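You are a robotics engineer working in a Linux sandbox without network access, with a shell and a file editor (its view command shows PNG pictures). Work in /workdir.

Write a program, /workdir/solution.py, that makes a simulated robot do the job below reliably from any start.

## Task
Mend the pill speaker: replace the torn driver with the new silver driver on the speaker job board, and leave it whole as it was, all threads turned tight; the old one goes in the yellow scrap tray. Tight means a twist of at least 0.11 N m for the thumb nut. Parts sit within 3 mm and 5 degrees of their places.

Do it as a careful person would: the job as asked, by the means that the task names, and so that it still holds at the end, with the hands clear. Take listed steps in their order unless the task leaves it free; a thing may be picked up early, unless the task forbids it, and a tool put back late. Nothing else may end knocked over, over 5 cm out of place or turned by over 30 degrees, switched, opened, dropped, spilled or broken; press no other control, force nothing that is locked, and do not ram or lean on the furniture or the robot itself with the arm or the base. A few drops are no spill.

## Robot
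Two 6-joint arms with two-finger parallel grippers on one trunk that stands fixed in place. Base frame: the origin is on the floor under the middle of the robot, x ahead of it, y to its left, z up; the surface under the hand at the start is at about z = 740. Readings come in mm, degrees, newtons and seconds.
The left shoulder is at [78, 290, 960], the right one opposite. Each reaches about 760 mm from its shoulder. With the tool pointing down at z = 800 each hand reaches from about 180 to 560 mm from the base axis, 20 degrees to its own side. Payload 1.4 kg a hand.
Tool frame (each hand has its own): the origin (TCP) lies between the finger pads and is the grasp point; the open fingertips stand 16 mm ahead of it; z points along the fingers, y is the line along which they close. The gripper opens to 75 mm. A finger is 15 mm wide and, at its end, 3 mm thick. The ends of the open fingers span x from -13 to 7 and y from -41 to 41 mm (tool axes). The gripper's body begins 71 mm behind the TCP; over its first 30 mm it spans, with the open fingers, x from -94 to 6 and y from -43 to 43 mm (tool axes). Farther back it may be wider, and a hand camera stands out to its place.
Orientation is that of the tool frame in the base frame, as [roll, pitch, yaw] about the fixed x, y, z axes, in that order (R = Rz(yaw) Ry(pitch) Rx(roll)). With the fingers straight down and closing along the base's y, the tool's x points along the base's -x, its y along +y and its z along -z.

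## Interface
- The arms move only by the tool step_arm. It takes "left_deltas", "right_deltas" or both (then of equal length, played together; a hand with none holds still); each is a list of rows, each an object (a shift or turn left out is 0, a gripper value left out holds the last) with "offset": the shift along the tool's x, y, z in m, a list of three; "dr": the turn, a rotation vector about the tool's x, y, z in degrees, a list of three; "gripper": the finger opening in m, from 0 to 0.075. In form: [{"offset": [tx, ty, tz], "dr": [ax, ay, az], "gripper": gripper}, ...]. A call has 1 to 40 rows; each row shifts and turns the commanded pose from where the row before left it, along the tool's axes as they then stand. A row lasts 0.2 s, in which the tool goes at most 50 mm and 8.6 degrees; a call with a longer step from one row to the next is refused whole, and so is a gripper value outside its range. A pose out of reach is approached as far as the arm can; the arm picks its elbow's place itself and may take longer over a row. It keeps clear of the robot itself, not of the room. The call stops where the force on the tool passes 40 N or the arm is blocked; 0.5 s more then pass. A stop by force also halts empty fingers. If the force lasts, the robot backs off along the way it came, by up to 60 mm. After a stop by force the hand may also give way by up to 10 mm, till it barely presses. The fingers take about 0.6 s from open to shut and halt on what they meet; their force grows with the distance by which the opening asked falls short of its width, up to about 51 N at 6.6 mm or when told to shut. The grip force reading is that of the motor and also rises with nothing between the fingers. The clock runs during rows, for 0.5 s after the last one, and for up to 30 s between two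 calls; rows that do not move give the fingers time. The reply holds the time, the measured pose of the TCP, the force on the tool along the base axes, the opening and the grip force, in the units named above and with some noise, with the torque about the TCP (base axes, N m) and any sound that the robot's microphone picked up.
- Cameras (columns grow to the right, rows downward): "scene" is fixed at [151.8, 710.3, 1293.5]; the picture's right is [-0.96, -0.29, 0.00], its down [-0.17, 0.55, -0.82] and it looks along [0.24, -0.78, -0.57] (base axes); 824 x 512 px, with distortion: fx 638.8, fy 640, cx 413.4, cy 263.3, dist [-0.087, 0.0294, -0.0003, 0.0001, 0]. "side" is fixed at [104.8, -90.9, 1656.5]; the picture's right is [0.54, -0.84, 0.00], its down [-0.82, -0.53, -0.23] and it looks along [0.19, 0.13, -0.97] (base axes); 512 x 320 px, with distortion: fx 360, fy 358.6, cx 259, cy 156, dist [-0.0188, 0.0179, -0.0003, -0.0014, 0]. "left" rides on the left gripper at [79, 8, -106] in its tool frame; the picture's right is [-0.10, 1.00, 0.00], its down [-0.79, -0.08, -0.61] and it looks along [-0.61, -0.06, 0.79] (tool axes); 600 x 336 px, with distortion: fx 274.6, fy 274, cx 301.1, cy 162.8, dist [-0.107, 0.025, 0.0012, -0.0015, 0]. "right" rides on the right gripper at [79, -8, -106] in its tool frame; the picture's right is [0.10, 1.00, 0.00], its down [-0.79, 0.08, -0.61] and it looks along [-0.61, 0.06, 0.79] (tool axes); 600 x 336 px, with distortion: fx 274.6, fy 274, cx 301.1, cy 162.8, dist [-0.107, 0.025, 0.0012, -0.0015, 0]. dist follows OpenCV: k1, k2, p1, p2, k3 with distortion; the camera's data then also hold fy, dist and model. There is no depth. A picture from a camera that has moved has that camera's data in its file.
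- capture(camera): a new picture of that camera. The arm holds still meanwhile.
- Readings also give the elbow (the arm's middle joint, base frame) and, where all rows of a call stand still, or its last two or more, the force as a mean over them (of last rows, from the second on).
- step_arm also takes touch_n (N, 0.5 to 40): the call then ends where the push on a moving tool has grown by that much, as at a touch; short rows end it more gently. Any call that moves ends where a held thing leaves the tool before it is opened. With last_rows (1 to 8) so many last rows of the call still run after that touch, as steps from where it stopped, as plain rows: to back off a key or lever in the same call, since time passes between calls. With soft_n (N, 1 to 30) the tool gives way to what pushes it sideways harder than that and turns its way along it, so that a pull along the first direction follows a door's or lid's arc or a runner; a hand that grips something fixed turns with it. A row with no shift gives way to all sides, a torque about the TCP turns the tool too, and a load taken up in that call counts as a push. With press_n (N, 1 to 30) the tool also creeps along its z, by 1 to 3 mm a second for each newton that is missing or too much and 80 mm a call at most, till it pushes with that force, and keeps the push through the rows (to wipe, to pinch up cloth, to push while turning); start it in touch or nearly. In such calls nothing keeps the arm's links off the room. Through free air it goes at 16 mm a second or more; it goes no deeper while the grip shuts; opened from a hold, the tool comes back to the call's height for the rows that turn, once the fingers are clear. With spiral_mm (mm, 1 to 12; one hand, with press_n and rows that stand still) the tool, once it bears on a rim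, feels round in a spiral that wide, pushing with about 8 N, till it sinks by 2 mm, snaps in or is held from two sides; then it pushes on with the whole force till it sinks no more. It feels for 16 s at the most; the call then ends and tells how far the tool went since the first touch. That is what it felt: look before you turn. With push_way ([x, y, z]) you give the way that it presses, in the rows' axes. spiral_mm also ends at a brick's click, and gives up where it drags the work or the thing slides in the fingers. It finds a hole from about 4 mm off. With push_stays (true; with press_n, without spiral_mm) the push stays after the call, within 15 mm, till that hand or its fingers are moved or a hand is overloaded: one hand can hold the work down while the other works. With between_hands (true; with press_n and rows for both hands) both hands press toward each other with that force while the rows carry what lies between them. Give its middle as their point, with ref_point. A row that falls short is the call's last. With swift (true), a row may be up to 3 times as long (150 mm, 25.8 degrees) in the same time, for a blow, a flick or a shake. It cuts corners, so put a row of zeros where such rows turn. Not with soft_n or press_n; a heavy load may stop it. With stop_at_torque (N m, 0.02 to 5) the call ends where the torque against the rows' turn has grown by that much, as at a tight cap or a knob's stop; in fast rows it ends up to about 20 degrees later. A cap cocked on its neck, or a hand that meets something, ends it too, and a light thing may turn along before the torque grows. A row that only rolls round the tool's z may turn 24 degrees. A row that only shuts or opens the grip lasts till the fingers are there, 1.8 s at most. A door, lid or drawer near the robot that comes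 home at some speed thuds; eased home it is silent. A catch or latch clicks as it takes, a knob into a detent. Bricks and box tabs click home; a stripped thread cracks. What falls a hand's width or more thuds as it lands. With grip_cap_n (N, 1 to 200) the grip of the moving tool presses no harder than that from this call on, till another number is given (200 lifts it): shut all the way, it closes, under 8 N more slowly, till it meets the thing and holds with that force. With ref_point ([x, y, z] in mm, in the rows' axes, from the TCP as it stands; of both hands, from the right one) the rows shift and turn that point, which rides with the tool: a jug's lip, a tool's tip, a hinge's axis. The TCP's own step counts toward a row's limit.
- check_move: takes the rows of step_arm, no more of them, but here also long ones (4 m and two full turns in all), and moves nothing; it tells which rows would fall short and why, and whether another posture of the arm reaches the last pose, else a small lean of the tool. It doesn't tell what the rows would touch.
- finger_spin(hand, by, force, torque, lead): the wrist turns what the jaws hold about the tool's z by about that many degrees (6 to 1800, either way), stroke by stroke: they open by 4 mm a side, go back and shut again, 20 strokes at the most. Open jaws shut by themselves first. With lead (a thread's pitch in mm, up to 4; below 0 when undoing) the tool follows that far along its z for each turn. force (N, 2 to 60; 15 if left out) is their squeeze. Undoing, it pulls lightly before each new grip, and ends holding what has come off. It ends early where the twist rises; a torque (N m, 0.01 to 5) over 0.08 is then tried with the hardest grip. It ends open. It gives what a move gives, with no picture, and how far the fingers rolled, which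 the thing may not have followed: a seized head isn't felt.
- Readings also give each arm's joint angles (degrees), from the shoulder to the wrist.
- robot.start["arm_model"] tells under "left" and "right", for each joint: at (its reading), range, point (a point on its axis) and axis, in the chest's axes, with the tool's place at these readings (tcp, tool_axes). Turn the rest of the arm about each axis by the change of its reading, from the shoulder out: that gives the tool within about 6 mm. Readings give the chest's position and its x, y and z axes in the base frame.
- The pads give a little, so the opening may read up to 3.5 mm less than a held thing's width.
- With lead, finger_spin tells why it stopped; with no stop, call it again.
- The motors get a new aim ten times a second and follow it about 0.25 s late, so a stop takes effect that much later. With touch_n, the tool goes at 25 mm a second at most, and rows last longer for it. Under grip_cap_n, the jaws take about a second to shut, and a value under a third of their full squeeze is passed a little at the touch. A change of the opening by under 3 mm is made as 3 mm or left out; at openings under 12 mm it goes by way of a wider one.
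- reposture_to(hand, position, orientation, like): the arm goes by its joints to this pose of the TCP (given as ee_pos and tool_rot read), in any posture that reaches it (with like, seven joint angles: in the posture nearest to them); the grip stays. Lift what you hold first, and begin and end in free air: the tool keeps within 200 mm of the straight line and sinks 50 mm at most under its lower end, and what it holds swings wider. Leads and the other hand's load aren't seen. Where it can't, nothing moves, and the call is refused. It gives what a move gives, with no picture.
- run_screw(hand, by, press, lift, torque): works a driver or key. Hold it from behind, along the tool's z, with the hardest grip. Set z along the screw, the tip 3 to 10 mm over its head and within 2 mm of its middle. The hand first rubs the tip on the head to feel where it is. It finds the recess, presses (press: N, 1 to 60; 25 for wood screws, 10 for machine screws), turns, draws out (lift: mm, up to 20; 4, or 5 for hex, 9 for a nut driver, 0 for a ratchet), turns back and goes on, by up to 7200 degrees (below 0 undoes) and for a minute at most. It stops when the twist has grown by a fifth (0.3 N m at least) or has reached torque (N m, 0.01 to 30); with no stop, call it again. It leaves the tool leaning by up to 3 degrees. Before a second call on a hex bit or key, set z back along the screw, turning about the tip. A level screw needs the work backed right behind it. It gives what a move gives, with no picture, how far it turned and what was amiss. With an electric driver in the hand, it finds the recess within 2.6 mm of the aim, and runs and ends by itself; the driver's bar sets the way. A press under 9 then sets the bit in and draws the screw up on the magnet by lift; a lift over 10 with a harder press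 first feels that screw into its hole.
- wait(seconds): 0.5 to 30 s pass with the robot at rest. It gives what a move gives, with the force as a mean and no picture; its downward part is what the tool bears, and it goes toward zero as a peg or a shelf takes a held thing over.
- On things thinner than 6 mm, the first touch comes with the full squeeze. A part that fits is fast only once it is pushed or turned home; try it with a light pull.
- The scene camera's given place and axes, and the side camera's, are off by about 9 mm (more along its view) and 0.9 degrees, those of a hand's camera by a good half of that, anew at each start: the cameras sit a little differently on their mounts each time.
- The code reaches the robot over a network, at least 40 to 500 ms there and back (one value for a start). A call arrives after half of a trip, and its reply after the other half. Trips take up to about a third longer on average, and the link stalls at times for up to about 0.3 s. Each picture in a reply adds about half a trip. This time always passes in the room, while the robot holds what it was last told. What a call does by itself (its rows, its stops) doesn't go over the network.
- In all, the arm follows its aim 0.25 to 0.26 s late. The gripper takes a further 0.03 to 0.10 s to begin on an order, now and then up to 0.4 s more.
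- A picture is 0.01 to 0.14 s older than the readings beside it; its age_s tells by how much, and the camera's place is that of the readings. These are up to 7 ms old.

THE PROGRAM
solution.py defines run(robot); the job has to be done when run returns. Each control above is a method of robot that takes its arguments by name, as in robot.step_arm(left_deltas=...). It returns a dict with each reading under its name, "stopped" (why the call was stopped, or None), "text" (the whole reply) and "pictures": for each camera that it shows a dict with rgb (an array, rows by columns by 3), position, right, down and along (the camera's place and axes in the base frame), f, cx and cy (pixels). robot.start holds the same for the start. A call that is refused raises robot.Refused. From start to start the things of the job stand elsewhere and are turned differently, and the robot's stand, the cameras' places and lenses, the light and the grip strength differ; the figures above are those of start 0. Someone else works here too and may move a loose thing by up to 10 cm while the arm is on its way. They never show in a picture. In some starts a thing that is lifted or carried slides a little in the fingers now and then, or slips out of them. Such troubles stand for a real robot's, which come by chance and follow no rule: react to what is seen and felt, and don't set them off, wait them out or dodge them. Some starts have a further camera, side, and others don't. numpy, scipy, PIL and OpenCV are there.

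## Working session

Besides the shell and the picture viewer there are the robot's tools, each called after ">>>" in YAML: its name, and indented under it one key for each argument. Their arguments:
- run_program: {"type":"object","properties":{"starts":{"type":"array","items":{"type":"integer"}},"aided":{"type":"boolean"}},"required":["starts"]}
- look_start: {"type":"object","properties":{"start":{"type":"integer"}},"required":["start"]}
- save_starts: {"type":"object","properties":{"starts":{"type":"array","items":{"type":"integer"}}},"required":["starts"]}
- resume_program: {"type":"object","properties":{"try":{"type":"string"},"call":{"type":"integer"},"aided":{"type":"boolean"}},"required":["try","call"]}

Start 0 reads:
time: 0.0
left_ee_pos: [299.3, 146.7, 1023.3]
left_tool_rot: [179.3, -0.2, 179.3]
left_contact_force: [1.1, -0.5, 0.2]
left_moment: [-0.01, -0.04, 0.01]
left_width: 75.0
left_finger_force: 0.0
left_joint angles: [28.7, 12.4, 0.0, 81.0, 87.2, 90.5, 28.0]
left_elbow: [127.1, 263.1, 1217.9]
right_ee_pos: [309.9, -119.1, 973.0]
right_tool_rot: [179.9, 0.0, -179.2]
right_contact_force: [0.3, 0.1, -0.1]
right_moment: [0.0, 0.01, 0.0]
right_width: 75.0
right_finger_force: 0.1
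right_joint angles: [31.7, 16.1, 0.0, 87.8, 76.1, 89.9, 30.8]
right_elbow: [139.0, -250.9, 1214.0]
chest position: [-0.1, -0.0, 959.9]
chest axes: [[1.0, 0.0, 0.0], [0.0, 1.0, 0.0], [0.0, 0.0, 1.0]]
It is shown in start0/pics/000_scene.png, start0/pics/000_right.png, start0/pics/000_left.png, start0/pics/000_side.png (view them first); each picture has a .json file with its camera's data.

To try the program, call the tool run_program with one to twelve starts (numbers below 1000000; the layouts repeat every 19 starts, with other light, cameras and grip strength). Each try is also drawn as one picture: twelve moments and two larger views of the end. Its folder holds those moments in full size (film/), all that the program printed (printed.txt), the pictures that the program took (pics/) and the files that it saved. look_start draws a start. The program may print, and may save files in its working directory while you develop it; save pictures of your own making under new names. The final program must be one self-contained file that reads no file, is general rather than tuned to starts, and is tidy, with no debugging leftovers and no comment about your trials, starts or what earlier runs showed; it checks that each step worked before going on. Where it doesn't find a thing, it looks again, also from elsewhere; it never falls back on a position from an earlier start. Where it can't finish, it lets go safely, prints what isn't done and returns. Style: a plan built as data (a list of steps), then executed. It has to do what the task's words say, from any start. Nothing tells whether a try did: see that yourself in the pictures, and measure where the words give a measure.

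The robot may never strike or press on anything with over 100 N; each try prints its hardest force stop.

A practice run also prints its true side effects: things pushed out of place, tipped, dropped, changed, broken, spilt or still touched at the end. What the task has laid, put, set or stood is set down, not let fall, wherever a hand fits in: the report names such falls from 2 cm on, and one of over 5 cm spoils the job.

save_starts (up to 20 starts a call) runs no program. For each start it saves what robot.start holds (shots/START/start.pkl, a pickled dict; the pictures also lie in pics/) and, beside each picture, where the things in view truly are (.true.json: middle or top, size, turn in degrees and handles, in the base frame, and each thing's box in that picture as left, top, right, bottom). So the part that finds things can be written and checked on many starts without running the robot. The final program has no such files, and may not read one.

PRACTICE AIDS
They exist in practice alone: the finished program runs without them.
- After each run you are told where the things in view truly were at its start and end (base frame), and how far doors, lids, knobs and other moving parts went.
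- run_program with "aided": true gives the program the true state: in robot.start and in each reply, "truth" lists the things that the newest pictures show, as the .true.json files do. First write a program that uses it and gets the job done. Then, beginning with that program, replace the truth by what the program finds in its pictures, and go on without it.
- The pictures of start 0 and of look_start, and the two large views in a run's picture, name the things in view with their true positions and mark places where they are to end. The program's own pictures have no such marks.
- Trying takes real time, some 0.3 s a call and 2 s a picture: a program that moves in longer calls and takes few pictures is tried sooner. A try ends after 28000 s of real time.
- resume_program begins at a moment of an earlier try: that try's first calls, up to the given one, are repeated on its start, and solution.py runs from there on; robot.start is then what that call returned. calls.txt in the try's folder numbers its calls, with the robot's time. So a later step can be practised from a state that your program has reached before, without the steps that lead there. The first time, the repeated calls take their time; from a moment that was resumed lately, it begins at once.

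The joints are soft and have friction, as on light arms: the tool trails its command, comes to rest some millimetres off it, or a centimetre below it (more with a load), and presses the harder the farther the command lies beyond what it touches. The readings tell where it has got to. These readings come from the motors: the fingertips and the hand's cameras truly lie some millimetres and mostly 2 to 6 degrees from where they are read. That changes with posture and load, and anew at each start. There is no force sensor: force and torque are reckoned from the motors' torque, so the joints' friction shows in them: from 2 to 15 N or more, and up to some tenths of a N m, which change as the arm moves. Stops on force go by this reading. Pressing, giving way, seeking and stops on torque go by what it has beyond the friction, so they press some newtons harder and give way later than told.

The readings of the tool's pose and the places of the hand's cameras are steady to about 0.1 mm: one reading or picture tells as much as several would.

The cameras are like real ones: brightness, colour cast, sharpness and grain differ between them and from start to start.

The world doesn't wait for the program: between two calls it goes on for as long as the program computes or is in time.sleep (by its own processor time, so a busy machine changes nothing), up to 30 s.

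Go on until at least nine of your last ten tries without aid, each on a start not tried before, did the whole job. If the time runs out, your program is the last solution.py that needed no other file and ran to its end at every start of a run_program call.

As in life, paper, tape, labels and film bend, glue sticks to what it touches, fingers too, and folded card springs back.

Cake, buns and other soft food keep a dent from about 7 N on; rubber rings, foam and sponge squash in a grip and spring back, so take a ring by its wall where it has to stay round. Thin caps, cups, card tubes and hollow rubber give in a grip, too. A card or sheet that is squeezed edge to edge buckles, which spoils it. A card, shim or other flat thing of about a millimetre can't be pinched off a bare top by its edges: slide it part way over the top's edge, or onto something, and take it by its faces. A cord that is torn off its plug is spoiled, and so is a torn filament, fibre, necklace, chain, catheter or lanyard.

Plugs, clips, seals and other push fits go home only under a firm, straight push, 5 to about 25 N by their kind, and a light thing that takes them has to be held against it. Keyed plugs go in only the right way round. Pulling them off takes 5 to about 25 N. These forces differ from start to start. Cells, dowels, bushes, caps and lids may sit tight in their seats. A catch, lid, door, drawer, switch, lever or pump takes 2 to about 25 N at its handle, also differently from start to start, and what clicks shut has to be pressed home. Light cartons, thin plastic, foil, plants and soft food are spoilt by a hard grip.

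```bash
cd /workdir; ls -laR . | head -50; cat start0/pics/*.json; nproc; free -g; python3 -c "import cv2, scipy, numpy, sys; print(cv2.__version__, scipy.__version__, numpy.__version__, sys.version)"
```

```text
.:
total 16
drwxr-xr-x  4 agent agent 4096 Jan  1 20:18 .
drwxr-xr-x 22 root  root  4096 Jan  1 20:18 ..
drwxr-xr-x  2 agent agent 4096 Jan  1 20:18 pics
drwxr-xr-x  3 agent agent 4096 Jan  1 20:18 start0

./pics:
total 8
drwxr-xr-x 2 agent agent 4096 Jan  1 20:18 .
drwxr-xr-x 4 agent agent 4096 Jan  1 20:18 ..

./start0:
total 12
drwxr-xr-x 3 agent agent 4096 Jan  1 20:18 .
drwxr-xr-x 4 agent agent 4096 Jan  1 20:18 ..
drwxr-xr-x 2 agent agent 4096 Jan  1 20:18 pics

./start0/pics:
total 1388
drwxr-xr-x 2 agent agent   4096 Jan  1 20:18 .
drwxr-xr-x 3 agent agent   4096 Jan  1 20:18 ..
-rw-r--r-- 1 agent agent    274 Jan  1  1970 000_left.json
-rw-r--r-- 1 agent agent 318662 Jan  1  1970 000_left.png
-rw-r--r-- 1 agent agent    274 Jan  1  1970 000_right.json
-rw-r--r-- 1 agent agent 279383 Jan  1  1970 000_right.png
-rw-r--r-- 1 agent agent    274 Jan  1  1970 000_scene.json
-rw-r--r-- 1 agent agent 525085 Jan  1  1970 000_scene.png
-rw-r--r-- 1 agent agent    276 Jan  1  1970 000_side.json
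-rw-r--r-- 1 agent agent 266155 Jan  1  1970 000_side.png
{"position": [220.8, 155.1, 1131.3], "right": [0.1094, 0.9939, 0.0105], "down": [0.7881, -0.0932, 0.6084], "along": [0.6058, -0.0583, -0.7935], "f": 274.6, "cx": 301.1, "cy": 162.8, "fy": 274.0, "dist": [-0.107, 0.025, 0.0012, -0.0015, 0], "model": "radial", "age_s": 0.136}{"position": [232.0, -129.2, 1078.9], "right": [-0.1128, 0.9936, 0.0018], "down": [0.7861, 0.0882, 0.6117], "along": [0.6076, 0.0704, -0.7911], "f": 274.6, "cx": 301.1, "cy": 162.8, "fy": 274.0, "dist": [-0.107, 0.025, 0.0012, -0.0015, 0], "model": "radial", "age_s": 0.109}{"position": [151.8, 710.3, 1293.5], "right": [-0.9572, -0.2894, 0.0], "down": [-0.1664, 0.5503, -0.8182], "along": [0.2368, -0.7832, -0.575], "f": 638.8, "cx": 413.4, "cy": 263.3, "fy": 640.0, "dist": [-0.087, 0.0294, -0.0003, 0.0001, 0], "model": "radial", "age_s": 0.125}{"position": [104.8, -90.9, 1656.5], "right": [0.5438, -0.8392, 0.0], "down": [-0.8163, -0.5289, -0.2322], "along": [0.1949, 0.1263, -0.9727], "f": 360.0, "cx": 259.0, "cy": 156.0, "fy": 358.6, "dist": [-0.0188, 0.0179, -0.0003, -0.0014, 0], "model": "radial", "age_s": 0.113}2
               total        used        free      shared  buff/cache   available
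Mem:               3           0           3           0           0           3
Swap:              0           0           0
4.12.0 1.16.1 2.3.5 3.13.15 (main, Aug  5 2026, 12:25:43) [GCC 15.3.0]
```

View /workdir/start0/pics/000_scene.png

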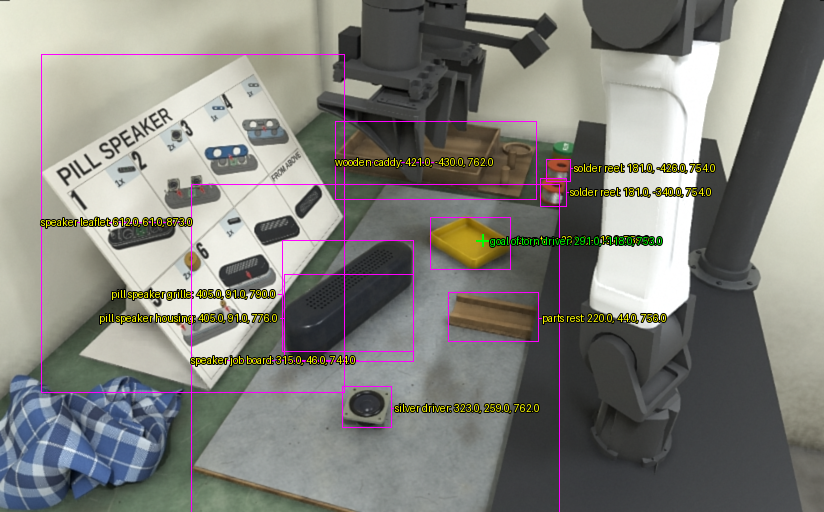

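View /workdir/start0/pics/000_right.png

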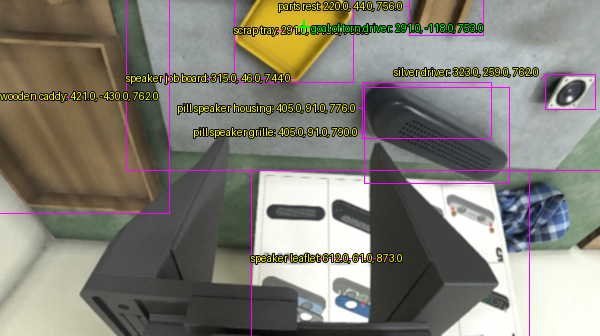

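View /workdir/start0/pics/000_left.png

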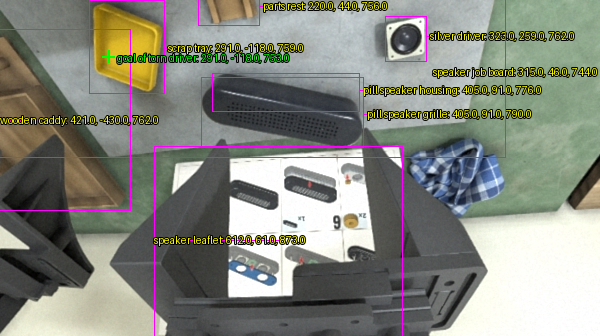

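View /workdir/start0/pics/000_side.png

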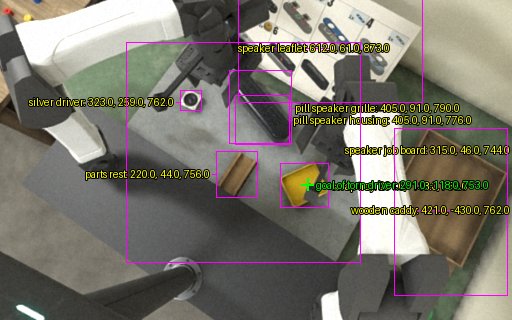

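>>> save_starts:
  starts: [0,1,2,3,4,5,6,7,8,9,10,11,12,13,14,15,16,17,18]

```text
shots/0: start.pkl, pics/000_scene.true.json, pics/000_right.true.json, pics/000_left.true.json, pics/000_side.true.json
shots/1: start.pkl, pics/000_scene.true.json, pics/000_right.true.json, pics/000_left.true.json, pics/000_side.true.json
shots/2: start.pkl, pics/000_scene.true.json, pics/000_right.true.json, pics/000_left.true.json, pics/000_side.true.json
shots/3: start.pkl, pics/000_scene.true.json, pics/000_right.true.json, pics/000_left.true.json, pics/000_side.true.json
shots/4: start.pkl, pics/000_scene.true.json, pics/000_right.true.json, pics/000_left.true.json, pics/000_side.true.json
shots/5: start.pkl, pics/000_scene.true.json, pics/000_right.true.json, pics/000_left.true.json, pics/000_side.true.json
shots/6: start.pkl, pics/000_scene.true.json, pics/000_right.true.json, pics/000_left.true.json, pics/000_side.true.json
shots/7: start.pkl, pics/000_scene.true.json, pics/000_right.true.json, pics/000_left.true.json, pics/000_side.true.json
shots/8: start.pkl, pics/000_scene.true.json, pics/000_right.true.json, pics/000_left.true.json, pics/000_side.true.json
shots/9: start.pkl, pics/000_scene.true.json, pics/000_right.true.json, pics/000_left.true.json, pics/000_side.true.json
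shots/10: start.pkl, pics/000_scene.true.json, pics/000_right.true.json, pics/000_left.true.json, pics/000_side.true.json
shots/11: start.pkl, pics/000_scene.true.json, pics/000_right.true.json, pics/000_left.true.json, pics/000_side.true.json
shots/12: start.pkl, pics/000_scene.true.json, pics/000_right.true.json, pics/000_left.true.json, pics/000_side.true.json
shots/13: start.pkl, pics/000_scene.true.json, pics/000_right.true.json, pics/000_left.true.json, pics/000_side.true.json
shots/14: start.pkl, pics/000_scene.true.json, pics/000_right.true.json, pics/000_left.true.json, pics/000_side.true.json
shots/15: start.pkl, pics/000_scene.true.json, pics/000_right.true.json, pics/000_left.true.json, pics/000_side.true.json
shots/16: start.pkl, pics/000_scene.true.json, pics/000_right.true.json, pics/000_left.true.json, pics/000_side.true.json
shots/17: start.pkl, pics/000_scene.true.json, pics/000_right.true.json, pics/000_left.true.json, pics/000_side.true.json
shots/18: start.pkl, pics/000_scene.true.json, pics/000_right.true.json, pics/000_left.true.json, pics/000_side.true.json
```

```bash
cd /workdir; ls shots/0 shots/0/pics; cat shots/0/pics/000_scene.true.json; echo; python3 -c "
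import pickle
d=pickle.load(open('shots/0/start.pkl','rb'))
for k,v in d.items():
    if k=='pictures':
        for c,p in v.items():
            print(c,{a:(b if a!='rgb' else b.shape) for a,b in p.items()})
    else: print(k,':',v)
"
```

```text
shots/0:
pics
start.pkl

shots/0/pics:
000_left.json
000_left.png
000_left.true.json
000_right.json
000_right.png
000_right.true.json
000_scene.json
000_scene.png
000_scene.true.json
000_side.json
000_side.png
000_side.true.json
{"time_s": 0.0, "things": [{"name": "pill speaker housing", "centre": [405.0, 91.0, 776.0], "size": [230.0, 58.0, 55.0], "yaw": -109.0, "tilt": 0, "foot_top_z": [749.0, 804.0], "box": [284, 274, 413, 361]}, {"name": "silver driver", "centre": [323.0, 259.0, 762.0], "size": [46.0, 46.0, 25.0], "yaw": -83.0, "tilt": 0, "foot_top_z": [749.0, 774.0], "box": [342, 386, 391, 427]}, {"name": "pill speaker grille", "centre": [405.0, 91.0, 790.0], "size": [230.0, 58.0, 38.0], "yaw": -109.0, "tilt": 0, "foot_top_z": [771.0, 809.0], "box": [282, 240, 413, 351]}, {"name": "yellow scrap tray", "top": [291.0, -118.0, 753.0], "size": [90.0, 76.0], "yaw": 148.0}, {"name": "scrap tray", "centre": [291.0, -118.0, 759.0], "size": [100.0, 85.0, 20.0], "yaw": -32.0, "tilt": 0, "foot_top_z": [749.0, 769.0], "box": [430, 217, 510, 269]}, {"name": "speaker job board", "centre": [315.0, 46.0, 744.0], "size": [660.0, 330.0, 9.0], "yaw": -89.0, "tilt": 0, "foot_top_z": [740.0, 749.0], "box": [191, 184, 559, 533]}, {"name": "parts rest", "centre": [220.0, 44.0, 756.0], "size": [60.0, 116.0, 14.0], "yaw": -89.0, "tilt": 0, "foot_top_z": [749.0, 763.0], "box": [448, 292, 538, 341]}, {"name": "solder reel", "centre": [181.0, -340.0, 754.0], "size": [54.0, 54.0, 28.0], "yaw": -85.0, "tilt": 0, "foot_top_z": [740.0, 768.0], "box": [540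, 178, 566, 206]}, {"name": "speaker leaflet", "centre": [612.0, 61.0, 873.0], "size": [420.0, 193.0, 265.0], "yaw": -90.0, "tilt": 0, "foot_top_z": [740.0, 1005.0], "box": [41, 54, 344, 392]}, {"name": "solder reel", "centre": [181.0, -426.0, 754.0], "size": [54.0, 54.0, 28.0], "yaw": -94.0, "tilt": 0, "foot_top_z": [740.0, 768.0], "box": [546, 159, 570, 181]}, {"name": "wooden caddy", "centre": [421.0, -430.0, 762.0], "size": [228.0, 356.0, 44.0], "yaw": -90.0, "tilt": 0, "foot_top_z": [740.0, 784.0], "box": [335, 121, 536, 199]}]}
stopped : None
text : time: 0.0
left_ee_pos: [299.3, 146.7, 1023.3]
left_tool_rot: [179.3, -0.2, 179.3]
left_contact_force: [1.1, -0.5, 0.2]
left_moment: [-0.01, -0.04, 0.01]
left_width: 75.0
left_finger_force: 0.0
left_joint angles: [28.7, 12.4, 0.0, 81.0, 87.2, 90.5, 28.0]
left_elbow: [127.1, 263.1, 1217.9]
right_ee_pos: [309.9, -119.1, 973.0]
right_tool_rot: [179.9, 0.0, -179.2]
right_contact_force: [0.3, 0.1, -0.1]
right_moment: [0.0, 0.01, 0.0]
right_width: 75.0
right_finger_force: 0.1
right_joint angles: [31.7, 16.1, 0.0, 87.8, 76.1, 89.9, 30.8]
right_elbow: [139.0, -250.9, 1214.0]
chest position: [-0.1, -0.0, 959.9]
chest axes: [[1.0, 0.0, 0.0], [0.0, 1.0, 0.0], [0.0, 0.0, 1.0]]
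time : 0.0
left_ee_pos : [299.3, 146.7, 1023.3]
left_tool_rot : [179.3, -0.2, 179.3]
left_contact_force : [1.1, -0.5, 0.2]
left_moment : [-0.01, -0.04, 0.01]
left_width : 75.0
left_finger_force : 0.0
left_joint angles : [28.7, 12.4, 0.0, 81.0, 87.2, 90.5, 28.0]
left_elbow : [127.1, 263.1, 1217.9]
right_ee_pos : [309.9, -119.1, 973.0]
right_tool_rot : [179.9, 0.0, -179.2]
right_contact_force : [0.3, 0.1, -0.1]
right_moment : [0.0, 0.01, 0.0]
right_width : 75.0
right_finger_force : 0.1
right_joint angles : [31.7, 16.1, 0.0, 87.8, 76.1, 89.9, 30.8]
right_elbow : [139.0, -250.9, 1214.0]
chest position : [-0.1, -0.0, 959.9]
chest axes : [[1.0, 0.0, 0.0], [0.0, 1.0, 0.0], [0.0, 0.0, 1.0]]
scene {'position': array([ 151.8,  710.3, 1293.5]), 'right': array([-0.9572, -0.2894,  0.    ]), 'down': array([-0.1664,  0.5503, -0.8182]), 'along': array([ 0.2368, -0.7832, -0.575 ]), 'f': 638.8, 'cx': 413.4, 'cy': 263.3, 'fy': 640.0, 'dist': array([-0.087 ,  0.0294, -0.0003,  0.0001,  0.    ]), 'model': 'radial', 'age_s': 0.125, 'rgb': (512, 824, 3)}
right {'position': array([ 232. , -129.2, 1078.9]), 'right': array([-0.1128,  0.9936,  0.0018]), 'down': array([0.7861, 0.0882, 0.6117]), 'along': array([ 0.6076,  0.0704, -0.7911]), 'f': 274.6, 'cx': 301.1, 'cy': 162.8, 'fy': 274.0, 'dist': array([-0.107 ,  0.025 ,  0.0012, -0.0015,  0.    ]), 'model': 'radial', 'age_s': 0.109, 'rgb': (336, 600, 3)}
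left {'position': array([ 220.8,  155.1, 1131.3]), 'right': array([0.1094, 0.9939, 0.0105]), 'down': array([ 0.7881, -0.0932,  0.6084]), 'along': array([ 0.6058, -0.0583, -0.7935]), 'f': 274.6, 'cx': 301.1, 'cy': 162.8, 'fy': 274.0, 'dist': array([-0.107 ,  0.025 ,  0.0012, -0.0015,  0.    ]), 'model': 'radial', 'age_s': 0.136, 'rgb': (336, 600, 3)}
side {'position': array([ 104.8,  -90.9, 1656.5]), 'right': array([ 0.5438, -0.8392,  0.    ]), 'down': array([-0.8163, -0.5289, -0.2322]), 'along': array([ 0.1949,  0.1263, -0.9727]), 'f': 360.0, 'cx': 259.0, 'cy': 156.0, 'fy': 358.6, 'dist': array([-0.0188,  0.0179, -0.0003, -0.0014,  0.    ]), 'model': 'radial', 'age_s': 0.113, 'rgb': (320, 512, 3)}
arm_model : {'left': {'at': [28.73, 12.35, 0.01, 80.98, 87.19, 90.47, 28.03], 'range': [[-148.0, 173.0], [-88.0, 118.0], [0.0, 0.0], [2.0, 175.0], [-88.0, 88.0], [2.0, 178.0], [-118.0, 118.0]], 'point': [[60.0, 300.0, -40.9], [77.5, 290.4, 0.0], [77.5, 290.4, 0.0], [127.1, 263.2, 257.9], [344.6, 144.0, 303.5], [378.7, 125.3, 229.2], [343.9, 144.7, 194.3]], 'axis': [[0.0, 0.0, -1.0], [0.4807, 0.8769, 0.0], [0.0, 0.0, 0.0], [0.4807, 0.8769, 0.0], [0.4807, 0.8769, 0.0], [0.8769, -0.4806, -0.009], [0.004, -0.0115, 0.9999]], 'slides': [False, False, False, False, False, False, False], 'tcp': [299.4, 146.8, 63.4], 'tool_axes': [[-0.9999, 0.0122, 0.0041], [0.0122, 0.9999, 0.0115], [-0.004, 0.0115, -0.9999]]}, 'right': {'at': [31.65, 16.1, 0.0, 87.77, 76.11, 89.86, 30.81], 'range': [[-148.0, 173.0], [-88.0, 118.0], [0.0, 0.0], [2.0, 175.0], [-88.0, 88.0], [2.0, 178.0], [-118.0, 118.0]], 'point': [[60.0, -300.0, -40.9], [77.0, -289.5, 0.0], [77.0, -289.5, 0.0], [139.3, -251.1, 253.7], [354.0, -118.7, 253.2], [387.7, -98.0, 179.2], [354.0, -118.6, 143.9]], 'axis': [[0.0, 0.0, 1.0], [-0.5248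, 0.8513, 0.0], [0.0, 0.0, 0.0], [-0.5248, 0.8513, 0.0], [-0.5248, 0.8513, 0.0], [-0.8513, -0.5248, -0.0005], [-0.0009, 0.0023, -1.0]], 'slides': [False, False, False, False, False, False, False], 'tcp': [309.9, -119.0, 12.9], 'tool_axes': [[-0.9999, -0.0148, 0.0009], [-0.0148, 0.9999, 0.0023], [-0.0009, 0.0023, -1.0]]}}
```

```bash
cd /workdir; python3 -c "
import json,glob
for s in range(19):
    print('--',s)
    seen={}
    for f in sorted(glob.glob(f'shots/{s}/pics/*.true.json')):
        d=json.load(open(f))
        L=d if isinstance(d,list) else d.get('things',d)
        for t in L:
            seen[t['name']]={k:v for k,v in t.items() if k not in('name','box')}
    for k,v in seen.items(): print('  ',k,v)
" | head -150
```

```text
-- 0
   pill speaker housing {'centre': [405.0, 91.0, 776.0], 'size': [230.0, 58.0, 55.0], 'yaw': -109.0, 'tilt': 0, 'foot_top_z': [749.0, 804.0]}
   silver driver {'centre': [323.0, 259.0, 762.0], 'size': [46.0, 46.0, 25.0], 'yaw': -83.0, 'tilt': 0, 'foot_top_z': [749.0, 774.0]}
   pill speaker grille {'centre': [405.0, 91.0, 790.0], 'size': [230.0, 58.0, 38.0], 'yaw': -109.0, 'tilt': 0, 'foot_top_z': [771.0, 809.0]}
   yellow scrap tray {'top': [291.0, -118.0, 753.0], 'size': [90.0, 76.0], 'yaw': 148.0}
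   scrap tray {'centre': [291.0, -118.0, 759.0], 'size': [100.0, 85.0, 20.0], 'yaw': -32.0, 'tilt': 0, 'foot_top_z': [749.0, 769.0]}
   speaker job board {'centre': [315.0, 46.0, 744.0], 'size': [660.0, 330.0, 9.0], 'yaw': -89.0, 'tilt': 0, 'foot_top_z': [740.0, 749.0]}
   parts rest {'centre': [220.0, 44.0, 756.0], 'size': [60.0, 116.0, 14.0], 'yaw': -89.0, 'tilt': 0, 'foot_top_z': [749.0, 763.0]}
   solder reel {'centre': [181.0, -426.0, 754.0], 'size': [54.0, 54.0, 28.0], 'yaw': -94.0, 'tilt': 0, 'foot_top_z': [740.0, 768.0]}
   speaker leaflet {'centre': [612.0, 61.0, 873.0], 'size': [420.0, 193.0, 265.0], 'yaw': -90.0, 'tilt': 0, 'foot_top_z': [740.0, 1005.0]}
   wooden caddy {'centre': [421.0, -430.0, 762.0], 'size': [228.0, 356.0, 44.0], 'yaw': -90.0, 'tilt': 0, 'foot_top_z': [740.0, 784.0]}
-- 1
   pill speaker housing {'centre': [526.0, 89.0, 776.0], 'size': [230.0, 58.0, 55.0], 'yaw': -63.0, 'tilt': 0, 'foot_top_z': [749.0, 804.0]}
   silver driver {'centre': [494.0, 327.0, 762.0], 'size': [46.0, 46.0, 25.0], 'yaw': -148.0, 'tilt': 0, 'foot_top_z': [749.0, 774.0]}
   pill speaker grille {'centre': [526.0, 89.0, 790.0], 'size': [230.0, 58.0, 38.0], 'yaw': -63.0, 'tilt': 0, 'foot_top_z': [771.0, 809.0]}
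   yellow scrap tray {'top': [521.0, -138.0, 753.0], 'size': [90.0, 76.0], 'yaw': 90.0}
   parts rest {'centre': [368.0, 98.0, 756.0], 'size': [60.0, 116.0, 14.0], 'yaw': -90.0, 'tilt': 0, 'foot_top_z': [749.0, 763.0]}
   solder reel {'centre': [331.0, -376.0, 754.0], 'size': [54.0, 54.0, 28.0], 'yaw': -94.0, 'tilt': 0, 'foot_top_z': [740.0, 768.0]}
   speaker job board {'centre': [463.0, 98.0, 744.0], 'size': [660.0, 330.0, 9.0], 'yaw': -90.0, 'tilt': 0, 'foot_top_z': [740.0, 749.0]}
   scrap tray {'centre': [521.0, -138.0, 759.0], 'size': [100.0, 85.0, 20.0], 'yaw': -90.0, 'tilt': 0, 'foot_top_z': [749.0, 769.0]}
   flux tin {'centre': [331.0, -460.0, 755.0], 'size': [51.0, 51.0, 30.0], 'yaw': -90.0, 'tilt': 0, 'foot_top_z': [740.0, 770.0]}
   wooden caddy {'centre': [571.0, -380.0, 762.0], 'size': [228.0, 356.0, 44.0], 'yaw': -90.0, 'tilt': 0, 'foot_top_z': [740.0, 784.0]}
-- 2
   pill speaker housing {'centre': [447.0, 82.0, 776.0], 'size': [230.0, 58.0, 55.0], 'yaw': -104.0, 'tilt': 0, 'foot_top_z': [749.0, 804.0]}
   silver driver {'centre': [300.0, 217.0, 762.0], 'size': [46.0, 46.0, 25.0], 'yaw': -39.0, 'tilt': 0, 'foot_top_z': [749.0, 774.0]}
   pill speaker grille {'centre': [447.0, 82.0, 790.0], 'size': [230.0, 58.0, 38.0], 'yaw': -104.0, 'tilt': 0, 'foot_top_z': [771.0, 809.0]}
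   yellow scrap tray {'top': [454.0, -115.0, 753.0], 'size': [90.0, 76.0], 'yaw': -135.0}
   parts rest {'centre': [264.0, 46.0, 756.0], 'size': [60.0, 116.0, 14.0], 'yaw': -92.0, 'tilt': 0, 'foot_top_z': [749.0, 763.0]}
   speaker job board {'centre': [359.0, 43.0, 744.0], 'size': [660.0, 330.0, 9.0], 'yaw': -92.0, 'tilt': 0, 'foot_top_z': [740.0, 749.0]}
   scrap tray {'centre': [454.0, -115.0, 759.0], 'size': [100.0, 85.0, 20.0], 'yaw': 45.0, 'tilt': 0, 'foot_top_z': [749.0, 769.0]}
   solder reel {'centre': [231.0, -426.0, 754.0], 'size': [54.0, 54.0, 28.0], 'yaw': -94.0, 'tilt': 0, 'foot_top_z': [740.0, 768.0]}
   speaker leaflet {'centre': [677.0, 7.0, 873.0], 'size': [420.0, 193.0, 265.0], 'yaw': -92.0, 'tilt': 0, 'foot_top_z': [740.0, 1005.0]}
-- 3
   pill speaker housing {'centre': [501.0, 98.0, 776.0], 'size': [230.0, 58.0, 55.0], 'yaw': -69.0, 'tilt': 0, 'foot_top_z': [749.0, 804.0]}
   silver driver {'centre': [461.0, 424.0, 762.0], 'size': [46.0, 46.0, 25.0], 'yaw': -14.0, 'tilt': 0, 'foot_top_z': [749.0, 774.0]}
   pill speaker grille {'centre': [501.0, 98.0, 790.0], 'size': [230.0, 58.0, 38.0], 'yaw': -69.0, 'tilt': 0, 'foot_top_z': [771.0, 809.0]}
   yellow scrap tray {'top': [509.0, -87.0, 753.0], 'size': [90.0, 76.0], 'yaw': 89.0}
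   parts rest {'centre': [358.0, 151.0, 756.0], 'size': [60.0, 116.0, 14.0], 'yaw': -91.0, 'tilt': 0, 'foot_top_z': [749.0, 763.0]}
   speaker job board {'centre': [453.0, 149.0, 744.0], 'size': [660.0, 330.0, 9.0], 'yaw': -91.0, 'tilt': 0, 'foot_top_z': [740.0, 749.0]}
   solder reel {'centre': [331.0, -326.0, 754.0], 'size': [54.0, 54.0, 28.0], 'yaw': -94.0, 'tilt': 0, 'foot_top_z': [740.0, 768.0]}
   scrap tray {'centre': [509.0, -87.0, 759.0], 'size': [100.0, 85.0, 20.0], 'yaw': -91.0, 'tilt': 0, 'foot_top_z': [749.0, 769.0]}
   flux tin {'centre': [331.0, -410.0, 755.0], 'size': [51.0, 51.0, 30.0], 'yaw': -90.0, 'tilt': 0, 'foot_top_z': [740.0, 770.0]}
-- 4
   pill speaker housing {'centre': [508.0, 34.0, 776.0], 'size': [230.0, 58.0, 55.0], 'yaw': -96.0, 'tilt': 0, 'foot_top_z': [749.0, 804.0]}
   silver driver {'centre': [382.0, 114.0, 762.0], 'size': [46.0, 46.0, 25.0], 'yaw': 41.0, 'tilt': 0, 'foot_top_z': [749.0, 774.0]}
   pill speaker grille {'centre': [508.0, 34.0, 790.0], 'size': [230.0, 58.0, 38.0], 'yaw': -96.0, 'tilt': 0, 'foot_top_z': [771.0, 809.0]}
   yellow scrap tray {'top': [411.0, -195.0, 753.0], 'size': [90.0, 76.0], 'yaw': -60.0}
   parts rest {'centre': [310.0, -5.0, 756.0], 'size': [60.0, 116.0, 14.0], 'yaw': -91.0, 'tilt': 0, 'foot_top_z': [749.0, 763.0]}
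   scrap tray {'centre': [411.0, -195.0, 759.0], 'size': [100.0, 85.0, 20.0], 'yaw': 120.0, 'tilt': 0, 'foot_top_z': [749.0, 769.0]}
   speaker job board {'centre': [405.0, -7.0, 744.0], 'size': [660.0, 330.0, 9.0], 'yaw': -91.0, 'tilt': 0, 'foot_top_z': [740.0, 749.0]}
   solder reel {'centre': [281.0, -476.0, 754.0], 'size': [54.0, 54.0, 28.0], 'yaw': -94.0, 'tilt': 0, 'foot_top_z': [740.0, 768.0]}
   speaker leaflet {'centre': [710.0, -66.0, 873.0], 'size': [420.0, 193.0, 265.0], 'yaw': -96.0, 'tilt': 0, 'foot_top_z': [740.0, 1005.0]}
-- 5
   pill speaker housing {'centre': [450.0, 127.0, 776.0], 'size': [230.0, 58.0, 55.0], 'yaw': -66.0, 'tilt': 0, 'foot_top_z': [749.0, 804.0]}
   silver driver {'centre': [466.0, 360.0, 762.0], 'size': [46.0, 46.0, 25.0], 'yaw': 80.0, 'tilt': 0, 'foot_top_z': [749.0, 774.0]}
   pill speaker grille {'centre': [450.0, 127.0, 790.0], 'size': [230.0, 58.0, 38.0], 'yaw': -66.0, 'tilt': 0, 'foot_top_z': [771.0, 809.0]}
   yellow scrap tray {'top': [420.0, -82.0, 753.0], 'size': [90.0, 76.0], 'yaw': 91.0}
   scrap tray {'centre': [420.0, -82.0, 759.0], 'size': [100.0, 85.0, 20.0], 'yaw': -89.0, 'tilt': 0, 'foot_top_z': [749.0, 769.0]}
   solder reel {'centre': [231.0, -326.0, 754.0], 'size': [54.0, 54.0, 28.0], 'yaw': -94.0, 'tilt': 0, 'foot_top_z': [740.0, 768.0]}
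   parts rest {'centre': [261.0, 150.0, 756.0], 'size': [60.0, 116.0, 14.0], 'yaw': -89.0, 'tilt': 0, 'foot_top_z': [749.0, 763.0]}
   speaker job board {'centre': [356.0, 152.0, 744.0], 'size': [660.0, 330.0, 9.0], 'yaw': -89.0, 'tilt': 0, 'foot_top_z': [740.0, 749.0]}
   wooden caddy {'centre': [471.0, -330.0, 762.0], 'size': [228.0, 356.0, 44.0], 'yaw': -90.0, 'tilt': 0, 'foot_top_z': [740.0, 784.0]}
   flux tin {'centre': [231.0, -410.0, 755.0], 'size': [51.0, 51.0, 30.0], 'yaw': -90.0, 'tilt': 0, 'foot_top_z': [740.0, 770.0]}
   speaker leaflet {'centre': [684.0, 19.0, 873.0], 'size': [420.0, 193.0, 265.0], 'yaw': -91.0, 'tilt': 0, 'foot_top_z': [740.0, 1005.0]}
-- 6
   pill speaker housing {'centre': [521.0, 153.0, 776.0], 'size': [230.0, 58.0, 55.0], 'yaw': -102.0, 'tilt': 0, 'foot_top_z': [749.0, 804.0]}
   silver driver {'centre': [417.0, 238.0, 762.0], 'size': [46.0, 46.0, 25.0], 'yaw': -165.0, 'tilt': 0, 'foot_top_z': [749.0, 774.0]}
   pill speaker grille {'centre': [521.0, 153.0, 790.0], 'size': [230.0, 58.0, 38.0], 'yaw': -102.0, 'tilt': 0, 'foot_top_z': [771.0, 809.0]}
   yellow scrap tray {'top': [521.0, -95.0, 753.0], 'size': [90.0, 76.0], 'yaw': 90.0}
   parts rest {'centre': [366.0, 140.0, 756.0], 'size': [60.0, 116.0, 14.0], 'yaw': -90.0, 'tilt': 0, 'foot_top_z': [749.0, 763.0]}
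   speaker job board {'centre': [461.0, 140.0, 744.0], 'size': [660.0, 330.0, 9.0], 'yaw': -90.0, 'tilt': 0, 'foot_top_z': [740.0, 749.0]}
   solder reel {'centre': [331.0, -326.0, 754.0], 'size': [54.0, 54.0, 28.0], 'yaw': -94.0, 'tilt': 0, 'foot_top_z': [740.0, 768.0]}
   scrap tray {'centre': [521.0, -95.0, 759.0], 'size': [100.0, 85.0, 20.0], 'yaw': -90.0, 'tilt': 0, 'foot_top_z': [749.0, 769.0]}
-- 7
   pill speaker housing {'centre': [375.0, 89.0, 776.0], 'size': [230.0, 58.0, 55.0], 'yaw': -95.0, 'tilt': 0, 'foot_top_z': [749.0, 804.0]}
   silver driver {'centre': [279.0, 300.0, 762.0], 'size': [46.0, 46.0, 25.0], 'yaw': -154.0, 'tilt': 0, 'foot_top_z': [749.0, 774.0]}
   pill speaker grille {'centre': [375.0, 89.0, 790.0], 'size': [230.0, 58.0, 38.0], 'yaw': -95.0, 'tilt': 0, 'foot_top_z': [771.0, 809.0]}
   yellow scrap tray {'top': [298.0, -128.0, 753.0], 'size': [90.0, 76.0], 'yaw': 173.0}
   scrap tray {'centre': [298.0, -128.0, 759.0], 'size': [100.0, 85.0, 20.0], 'yaw': -7.0, 'tilt': 0, 'foot_top_z': [749.0, 769.0]}
   parts rest {'centre': [217.0, 50.0, 756.0], 'size': [60.0, 116.0, 14.0], 'yaw': -90.0, 'tilt': 0, 'foot_top_z': [749.0, 763.0]}
   speaker job board {'centre': [312.0, 50.0, 744.0], 'size': [660.0, 330.0, 9.0], 'yaw': -90.0, 'tilt': 0, 'foot_top_z': [740.0, 749.0]}
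   solder reel {'centre': [181.0, -426.0, 754.0], 'size': [54.0, 54.0, 28.0], 'yaw': -94.0, 'tilt': 0, 'foot_top_z': [740.0, 768.0]}
   speaker leaflet {'centre': [611.0, 50.0, 873.0], 'size': [420.0, 193.0, 265.0], 'yaw': -85.0, 'tilt': 0, 'foot_top_z': [740.0, 1005.0]}
   blue cloth {'centre': [597.0, 384.0, 762.0], 'corners': [[498.0, 387.0, 785.0], [536.0, 291.0, 758.0], [738.0, 339.0, 760.0], [655.0, 472.0, 741.0]], 'top_z': 818.0, 'own_corners': [[616.0, 322.0, 741.0], [536.0, 291.0, 758.0], [568.0, 447.0, 741.0], [738.0, 339.0, 760.0]], 'lies_open': 0.19}
-- 8
   pill speaker housing {'centre': [415.0, 34.0, 776.0], 'size': [230.0, 58.0, 55.0], 'yaw': -79.0, 'tilt': 0, 'foot_top_z': [749.0, 804.0]}
   silver driver {'centre': [354.0, 247.0, 762.0], 'size': [46.0, 46.0, 25.0], 'yaw': 63.0, 'tilt': 0, 'foot_top_z': [749.0, 774.0]}
   pill speaker grille {'centre': [415.0, 34.0, 790.0], 'size': [230.0, 58.0, 38.0], 'yaw': -79.0, 'tilt': 0, 'foot_top_z': [771.0, 809.0]}
   yellow scrap tray {'top': [250.0, -116.0, 753.0], 'size': [90.0, 76.0], 'yaw': 54.0}
   scrap tray {'centre': [250.0, -116.0, 759.0], 'size': [100.0, 85.0, 20.0], 'yaw': -126.0, 'tilt': 0, 'foot_top_z': [749.0, 769.0]}
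   speaker job board {'centre': [312.0, -7.0, 744.0], 'size': [660.0, 330.0, 9.0], 'yaw': -89.0, 'tilt': 0, 'foot_top_z': [740.0, 749.0]}
   parts rest {'centre': [217.0, -8.0, 756.0], 'size': [60.0, 116.0, 14.0], 'yaw': -89.0, 'tilt': 0, 'foot_top_z': [749.0, 763.0]}
   solder reel {'centre': [181.0, -476.0, 754.0], 'size': [54.0, 54.0, 28.0], 'yaw': -94.0, 'tilt': 0, 'foot_top_z': [740.0, 768.0]}
   speaker leaflet {'centre': [613.0, -61.0, 873.0], 'size': [420.0, 193.0, 265.0], 'yaw': -95.0, 'tilt': 0, 'foot_top_z': [740.0, 1005.0]}
   wooden caddy {'centre': [421.0, -480.0, 762.0], 'size': [228.0, 356.0, 44.0], 'yaw': -90.0, 'tilt': 0, 'foot_top_z': [740.0, 784.0]}
   blue cloth {'centre': [597.0, 334.0, 762.0], 'corners': [[498.0, 337.0, 785.0], [536.0, 241.0, 758.0], [738.0, 289.0, 760.0], [655.0, 422.0, 741.0]], 'top_z': 818.0, 'own_corners': [[616.0, 272.0, 741.0], [536.0, 241.0, 758.0], [568.0, 397.0, 741.0], [738.0, 289.0, 760.0]], 'lies_open': 0.19}
-- 9
   pill speaker housing {'centre': [418.0, 62.0, 776.0], 'size': [230.0, 58.0, 55.0], 'yaw': -98.0, 'tilt': 0, 'foot_top_z': [749.0, 804.0]}
   silver driver {'centre': [407.0, 256.0, 762.0], 'size': [46.0, 46.0, 25.0], 'yaw': 23.0, 'tilt': 0, 'foot_top_z': [749.0, 774.0]}
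   pill speaker grille {'centre': [418.0, 62.0, 790.0], 'size': [230.0, 58.0, 38.0], 'yaw': -98.0, 'tilt': 0, 'foot_top_z': [771.0, 809.0]}
   yellow scrap tray {'top': [266.0, -34.0, 753.0], 'size': [90.0, 76.0], 'yaw': 62.0}
   speaker job board {'centre': [308.0, 98.0, 744.0], 'size': [660.0, 330.0, 9.0], 'yaw': -92.0, 'tilt': 0, 'foot_top_z': [740.0, 749.0]}
   parts rest {'centre': [213.0, 102.0, 756.0], 'size': [60.0, 116.0, 14.0], 'yaw': -92.0, 'tilt': 0, 'foot_top_z': [749.0, 763.0]}
   scrap tray {'centre': [266.0, -34.0, 759.0], 'size': [100.0, 85.0, 20.0], 'yaw': -118.0, 'tilt': 0, 'foot_top_z': [749.0, 769.0]}
   solder reel {'centre': [181.0, -376.0, 754.0], 'size': [54.0, 54.0, 28.0], 'yaw': -94.0, 'tilt': 0, 'foot_top_z': [740.0, 768.0]}
   speaker leaflet {'centre': [629.0, 17.0, 873.0], 'size': [420.0, 193.0, 265.0], 'yaw': -91.0, 'tilt': 0, 'foot_top_z': [740.0, 1005.0]}
   wooden caddy {'centre': [421.0, -380.0, 762.0], 'size': [228.0, 356.0, 44.0], 'yaw': -90.0, 'tilt': 0, 'foot_top_z': [740.0, 784.0]}
-- 10
   pill speaker housing {'centre': [415.0, 349.0, 776.0], 'size': [230.0, 58.0, 55.0], 'yaw': -94.0, 'tilt': 0, 'foot_top_z': [749.0, 804.0]}
   silver driver {'centre': [577.0, 414.0, 762.0], 'size': [46.0, 46.0, 25.0], 'yaw': -157.0, 'tilt': 0, 'foot_top_z': [749.0, 774.0]}
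   pill speaker grille {'centre': [415.0, 349.0, 790.0], 'size': [230.0, 58.0, 38.0], 'yaw': -94.0, 'tilt': 0, 'foot_top_z': [771.0, 809.0]}
   yellow scrap tray {'top': [558.0, 112.0, 753.0], 'size': [90.0, 76.0], 'yaw': -45.0}
   parts rest {'centre': [369.0, 158.0, 756.0], 'size': [60.0, 116.0, 14.0], 'yaw': -89.0, 'tilt': 0, 'foot_top_z': [749.0, 763.0]}
   speaker job board {'centre': [464.0, 160.0, 744.0], 'size': [660.0, 330.0, 9.0], 'yaw': -89.0, 'tilt': 0, 'foot_top_z': [740.0, 749.0]}
   scrap tray {'centre': [558.0, 112.0, 759.0], 'size': [100.0, 85.0, 20.0], 'yaw': 135.0, 'tilt': 0, 'foot_top_z': [749.0, 769.0]}
   solder reel {'centre': [331.0, -326.0, 754.0], 'size': [54.0, 54.0, 28.0], 'yaw': -94.0, 'tilt': 0, 'foot_top_z': [740.0, 768.0]}
-- 11
   pill speaker housing {'centre': [402.0, 87.0, 776.0], 'size': [230.0, 58.0, 55.0], 'yaw': -79.0, 'tilt': 0, 'foot_top_z': [749.0, 804.0]}
   silver driver {'centre': [422.0, 287.0, 762.0], 'size': [46.0, 46.0, 25.0], 'yaw': -58.0, 'tilt': 0, 'foot_top_z': [749.0, 774.0]}
   pill speaker grille {'centre': [402.0, 87.0, 790.0], 'size': [230.0, 58.0, 38.0], 'yaw': -79.0, 'tilt': 0, 'foot_top_z': [771.0, 809.0]}
   yellow scrap tray {'top': [433.0, -106.0, 753.0], 'size': [90.0, 76.0], 'yaw': 95.0}
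   scrap tray {'centre': [433.0, -106.0, 759.0], 'size': [100.0, 85.0, 20.0], 'yaw': -85.0, 'tilt': 0, 'foot_top_z': [749.0, 769.0]}
   speaker job board {'centre': [362.0, 55.0, 744.0], 'size': [660.0, 330.0, 9.0], 'yaw': -89.0, 'tilt': 0, 'foot_top_z': [740.0, 749.0]}
   parts rest {'centre': [267.0, 54.0, 756.0], 'size': [60.0, 116.0, 14.0], 'yaw': -89.0, 'tilt': 0, 'foot_top_z': [749.0, 763.0]}
   solder reel {'centre': [231.0, -426.0, 754.0], 'size': [54.0, 54.0, 28.0], 'yaw': -94.0, 'tilt': 0, 'foot_top_z': [740.0, 768.0]}
   speaker leaflet {'centre': [657.0, 33.0, 873.0], 'size': [420.0, 193.0, 265.0], 'yaw': -89.0, 'tilt': 0, 'foot_top_z': [740.0, 1005.0]}
   wooden caddy {'centre': [471.0, -430.0, 762.0], 'size': [228.0, 356.0, 44.0], 'yaw': -90.0, 'tilt': 0, 'foot_top_z': [740.0, 784.0]}
   blue cloth {'centre': [647.0, 384.0, 762.0], 'corners': [[548.0, 387.0, 785.0], [586.0, 291.0, 758.0], [788.0, 339.0, 760.0], [705.0, 472.0, 741.0]], 'top_z': 818.0, 'own_corners': [[666.0, 322.0, 741.0], [586.0, 291.0, 758.0], [618.0, 447.0, 741.0], [788.0, 339.0, 760.0]], 'lies_open': 0.19}
   flux tin {'centre': [231.0, -510.0, 755.0], 'size': [51.0, 51.0, 30.0], 'yaw': -90.0, 'tilt': 0, 'foot_top_z': [740.0, 770.0]}
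-- 12
   pill speaker housing {'centre': [467.0, 118.0, 776.0], 'size': [230.0, 58.0, 55.0], 'yaw': -84.0, 'tilt': 0, 'foot_top_z': [749.0, 804.0]}
   silver driver {'centre': [528.0, 341.0, 762.0], 'size': [46.0, 46.0, 25.0], 'yaw': 134.0, 'tilt': 0, 'foot_top_z': [749.0, 774.0]}
   pill speaker grille {'centre': [467.0, 118.0, 790.0], 'size': [230.0, 58.0, 38.0], 'yaw': -84.0, 'tilt': 0, 'foot_top_z': [771.0, 809.0]}
   yellow scrap tray {'top': [366.0, -2.0, 753.0], 'size': [90.0, 76.0], 'yaw': -88.0}
   parts rest {'centre': [308.0, 147.0, 756.0], 'size': [60.0, 116.0, 14.0], 'yaw': -87.0, 'tilt': 0, 'foot_top_z': [749.0, 763.0]}
   speaker job board {'centre': [402.0, 151.0, 744.0], 'size': [660.0, 330.0, 9.0], 'yaw': -87.0, 'tilt': 0, 'foot_top_z': [740.0, 749.0]}
   scrap tray {'centre': [366.0, -2.0, 759.0], 'size': [100.0, 85.0, 20.0], 'yaw': 92.0, 'tilt': 0, 'foot_top_z': [749.0, 769.0]}
   solder reel {'centre': [281.0, -326.0, 754.0], 'size': [54.0, 54.0, 28.0], 'yaw': -94.0, 'tilt': 0, 'foot_top_z': [740.0, 768.0]}
   flux tin {'centre': [281.0, -410.0, 755.0], 'size': [51.0, 51.0, 30.0], 'yaw': -90.0, 'tilt': 0, 'foot_top_z': [740.0, 770.0]}
   wooden caddy {'centre': [521.0, -330.0, 762.0], 'size': [228.0, 356.0, 44.0], 'yaw': -90.0, 'tilt': 0, 'foot_top_z': [740.0, 784.0]}
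-- 13
   pill speaker housing {'centre': [408.0, 75.0, 776.0], 'size': [230.0, 58.0, 55.0], 'yaw': -95.0, 'tilt': 0, 'foot_top_z': [749.0, 804.0]}
   silver driver {'centre': [417.0, 285.0, 762.0], 'size': [46.0, 46.0, 25.0], 'yaw': 111.0, 'tilt': 0, 'foot_top_z': [749.0, 774.0]}
   pill speaker grille {'centre': [408.0, 75.0, 790.0], 'size': [230.0, 58.0, 38.0], 'yaw': -95.0, 'tilt': 0, 'foot_top_z': [771.0, 809.0]}
   yellow scrap tray {'top': [287.0, -31.0, 753.0], 'size': [90.0, 76.0], 'yaw': -94.0}
   scrap tray {'centre': [287.0, -31.0, 759.0], 'size': [100.0, 85.0, 20.0], 'yaw': 86.0, 'tilt': 0, 'foot_top_z': [749.0, 769.0]}
   speaker job board {'centre': [309.0, 88.0, 744.0], 'size': [660.0, 330.0, 9.0], 'yaw': -91.0, 'tilt': 0, 'foot_top_z': [740.0, 749.0]}
   parts rest {'centre': [214.0, 90.0, 756.0], 'size': [60.0, 116.0, 14.0], 'yaw': -91.0, 'tilt': 0, 'foot_top_z': [749.0, 763.0]}
   solder reel {'centre': [181.0, -376.0, 754.0], 'size': [54.0, 54.0, 28.0], 'yaw': -94.0, 'tilt': 0, 'foot_top_z': [740.0, 768.0]}
   speaker leaflet {'centre': [628.0, 60.0, 873.0], 'size': [420.0, 193.0, 265.0], 'yaw': -90.0, 'tilt': 0, 'foot_top_z': [740.0, 1005.0]}Exception ignored on flushing sys.stdout:
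BrokenPipeError: [Errno 32] Broken pipe
```

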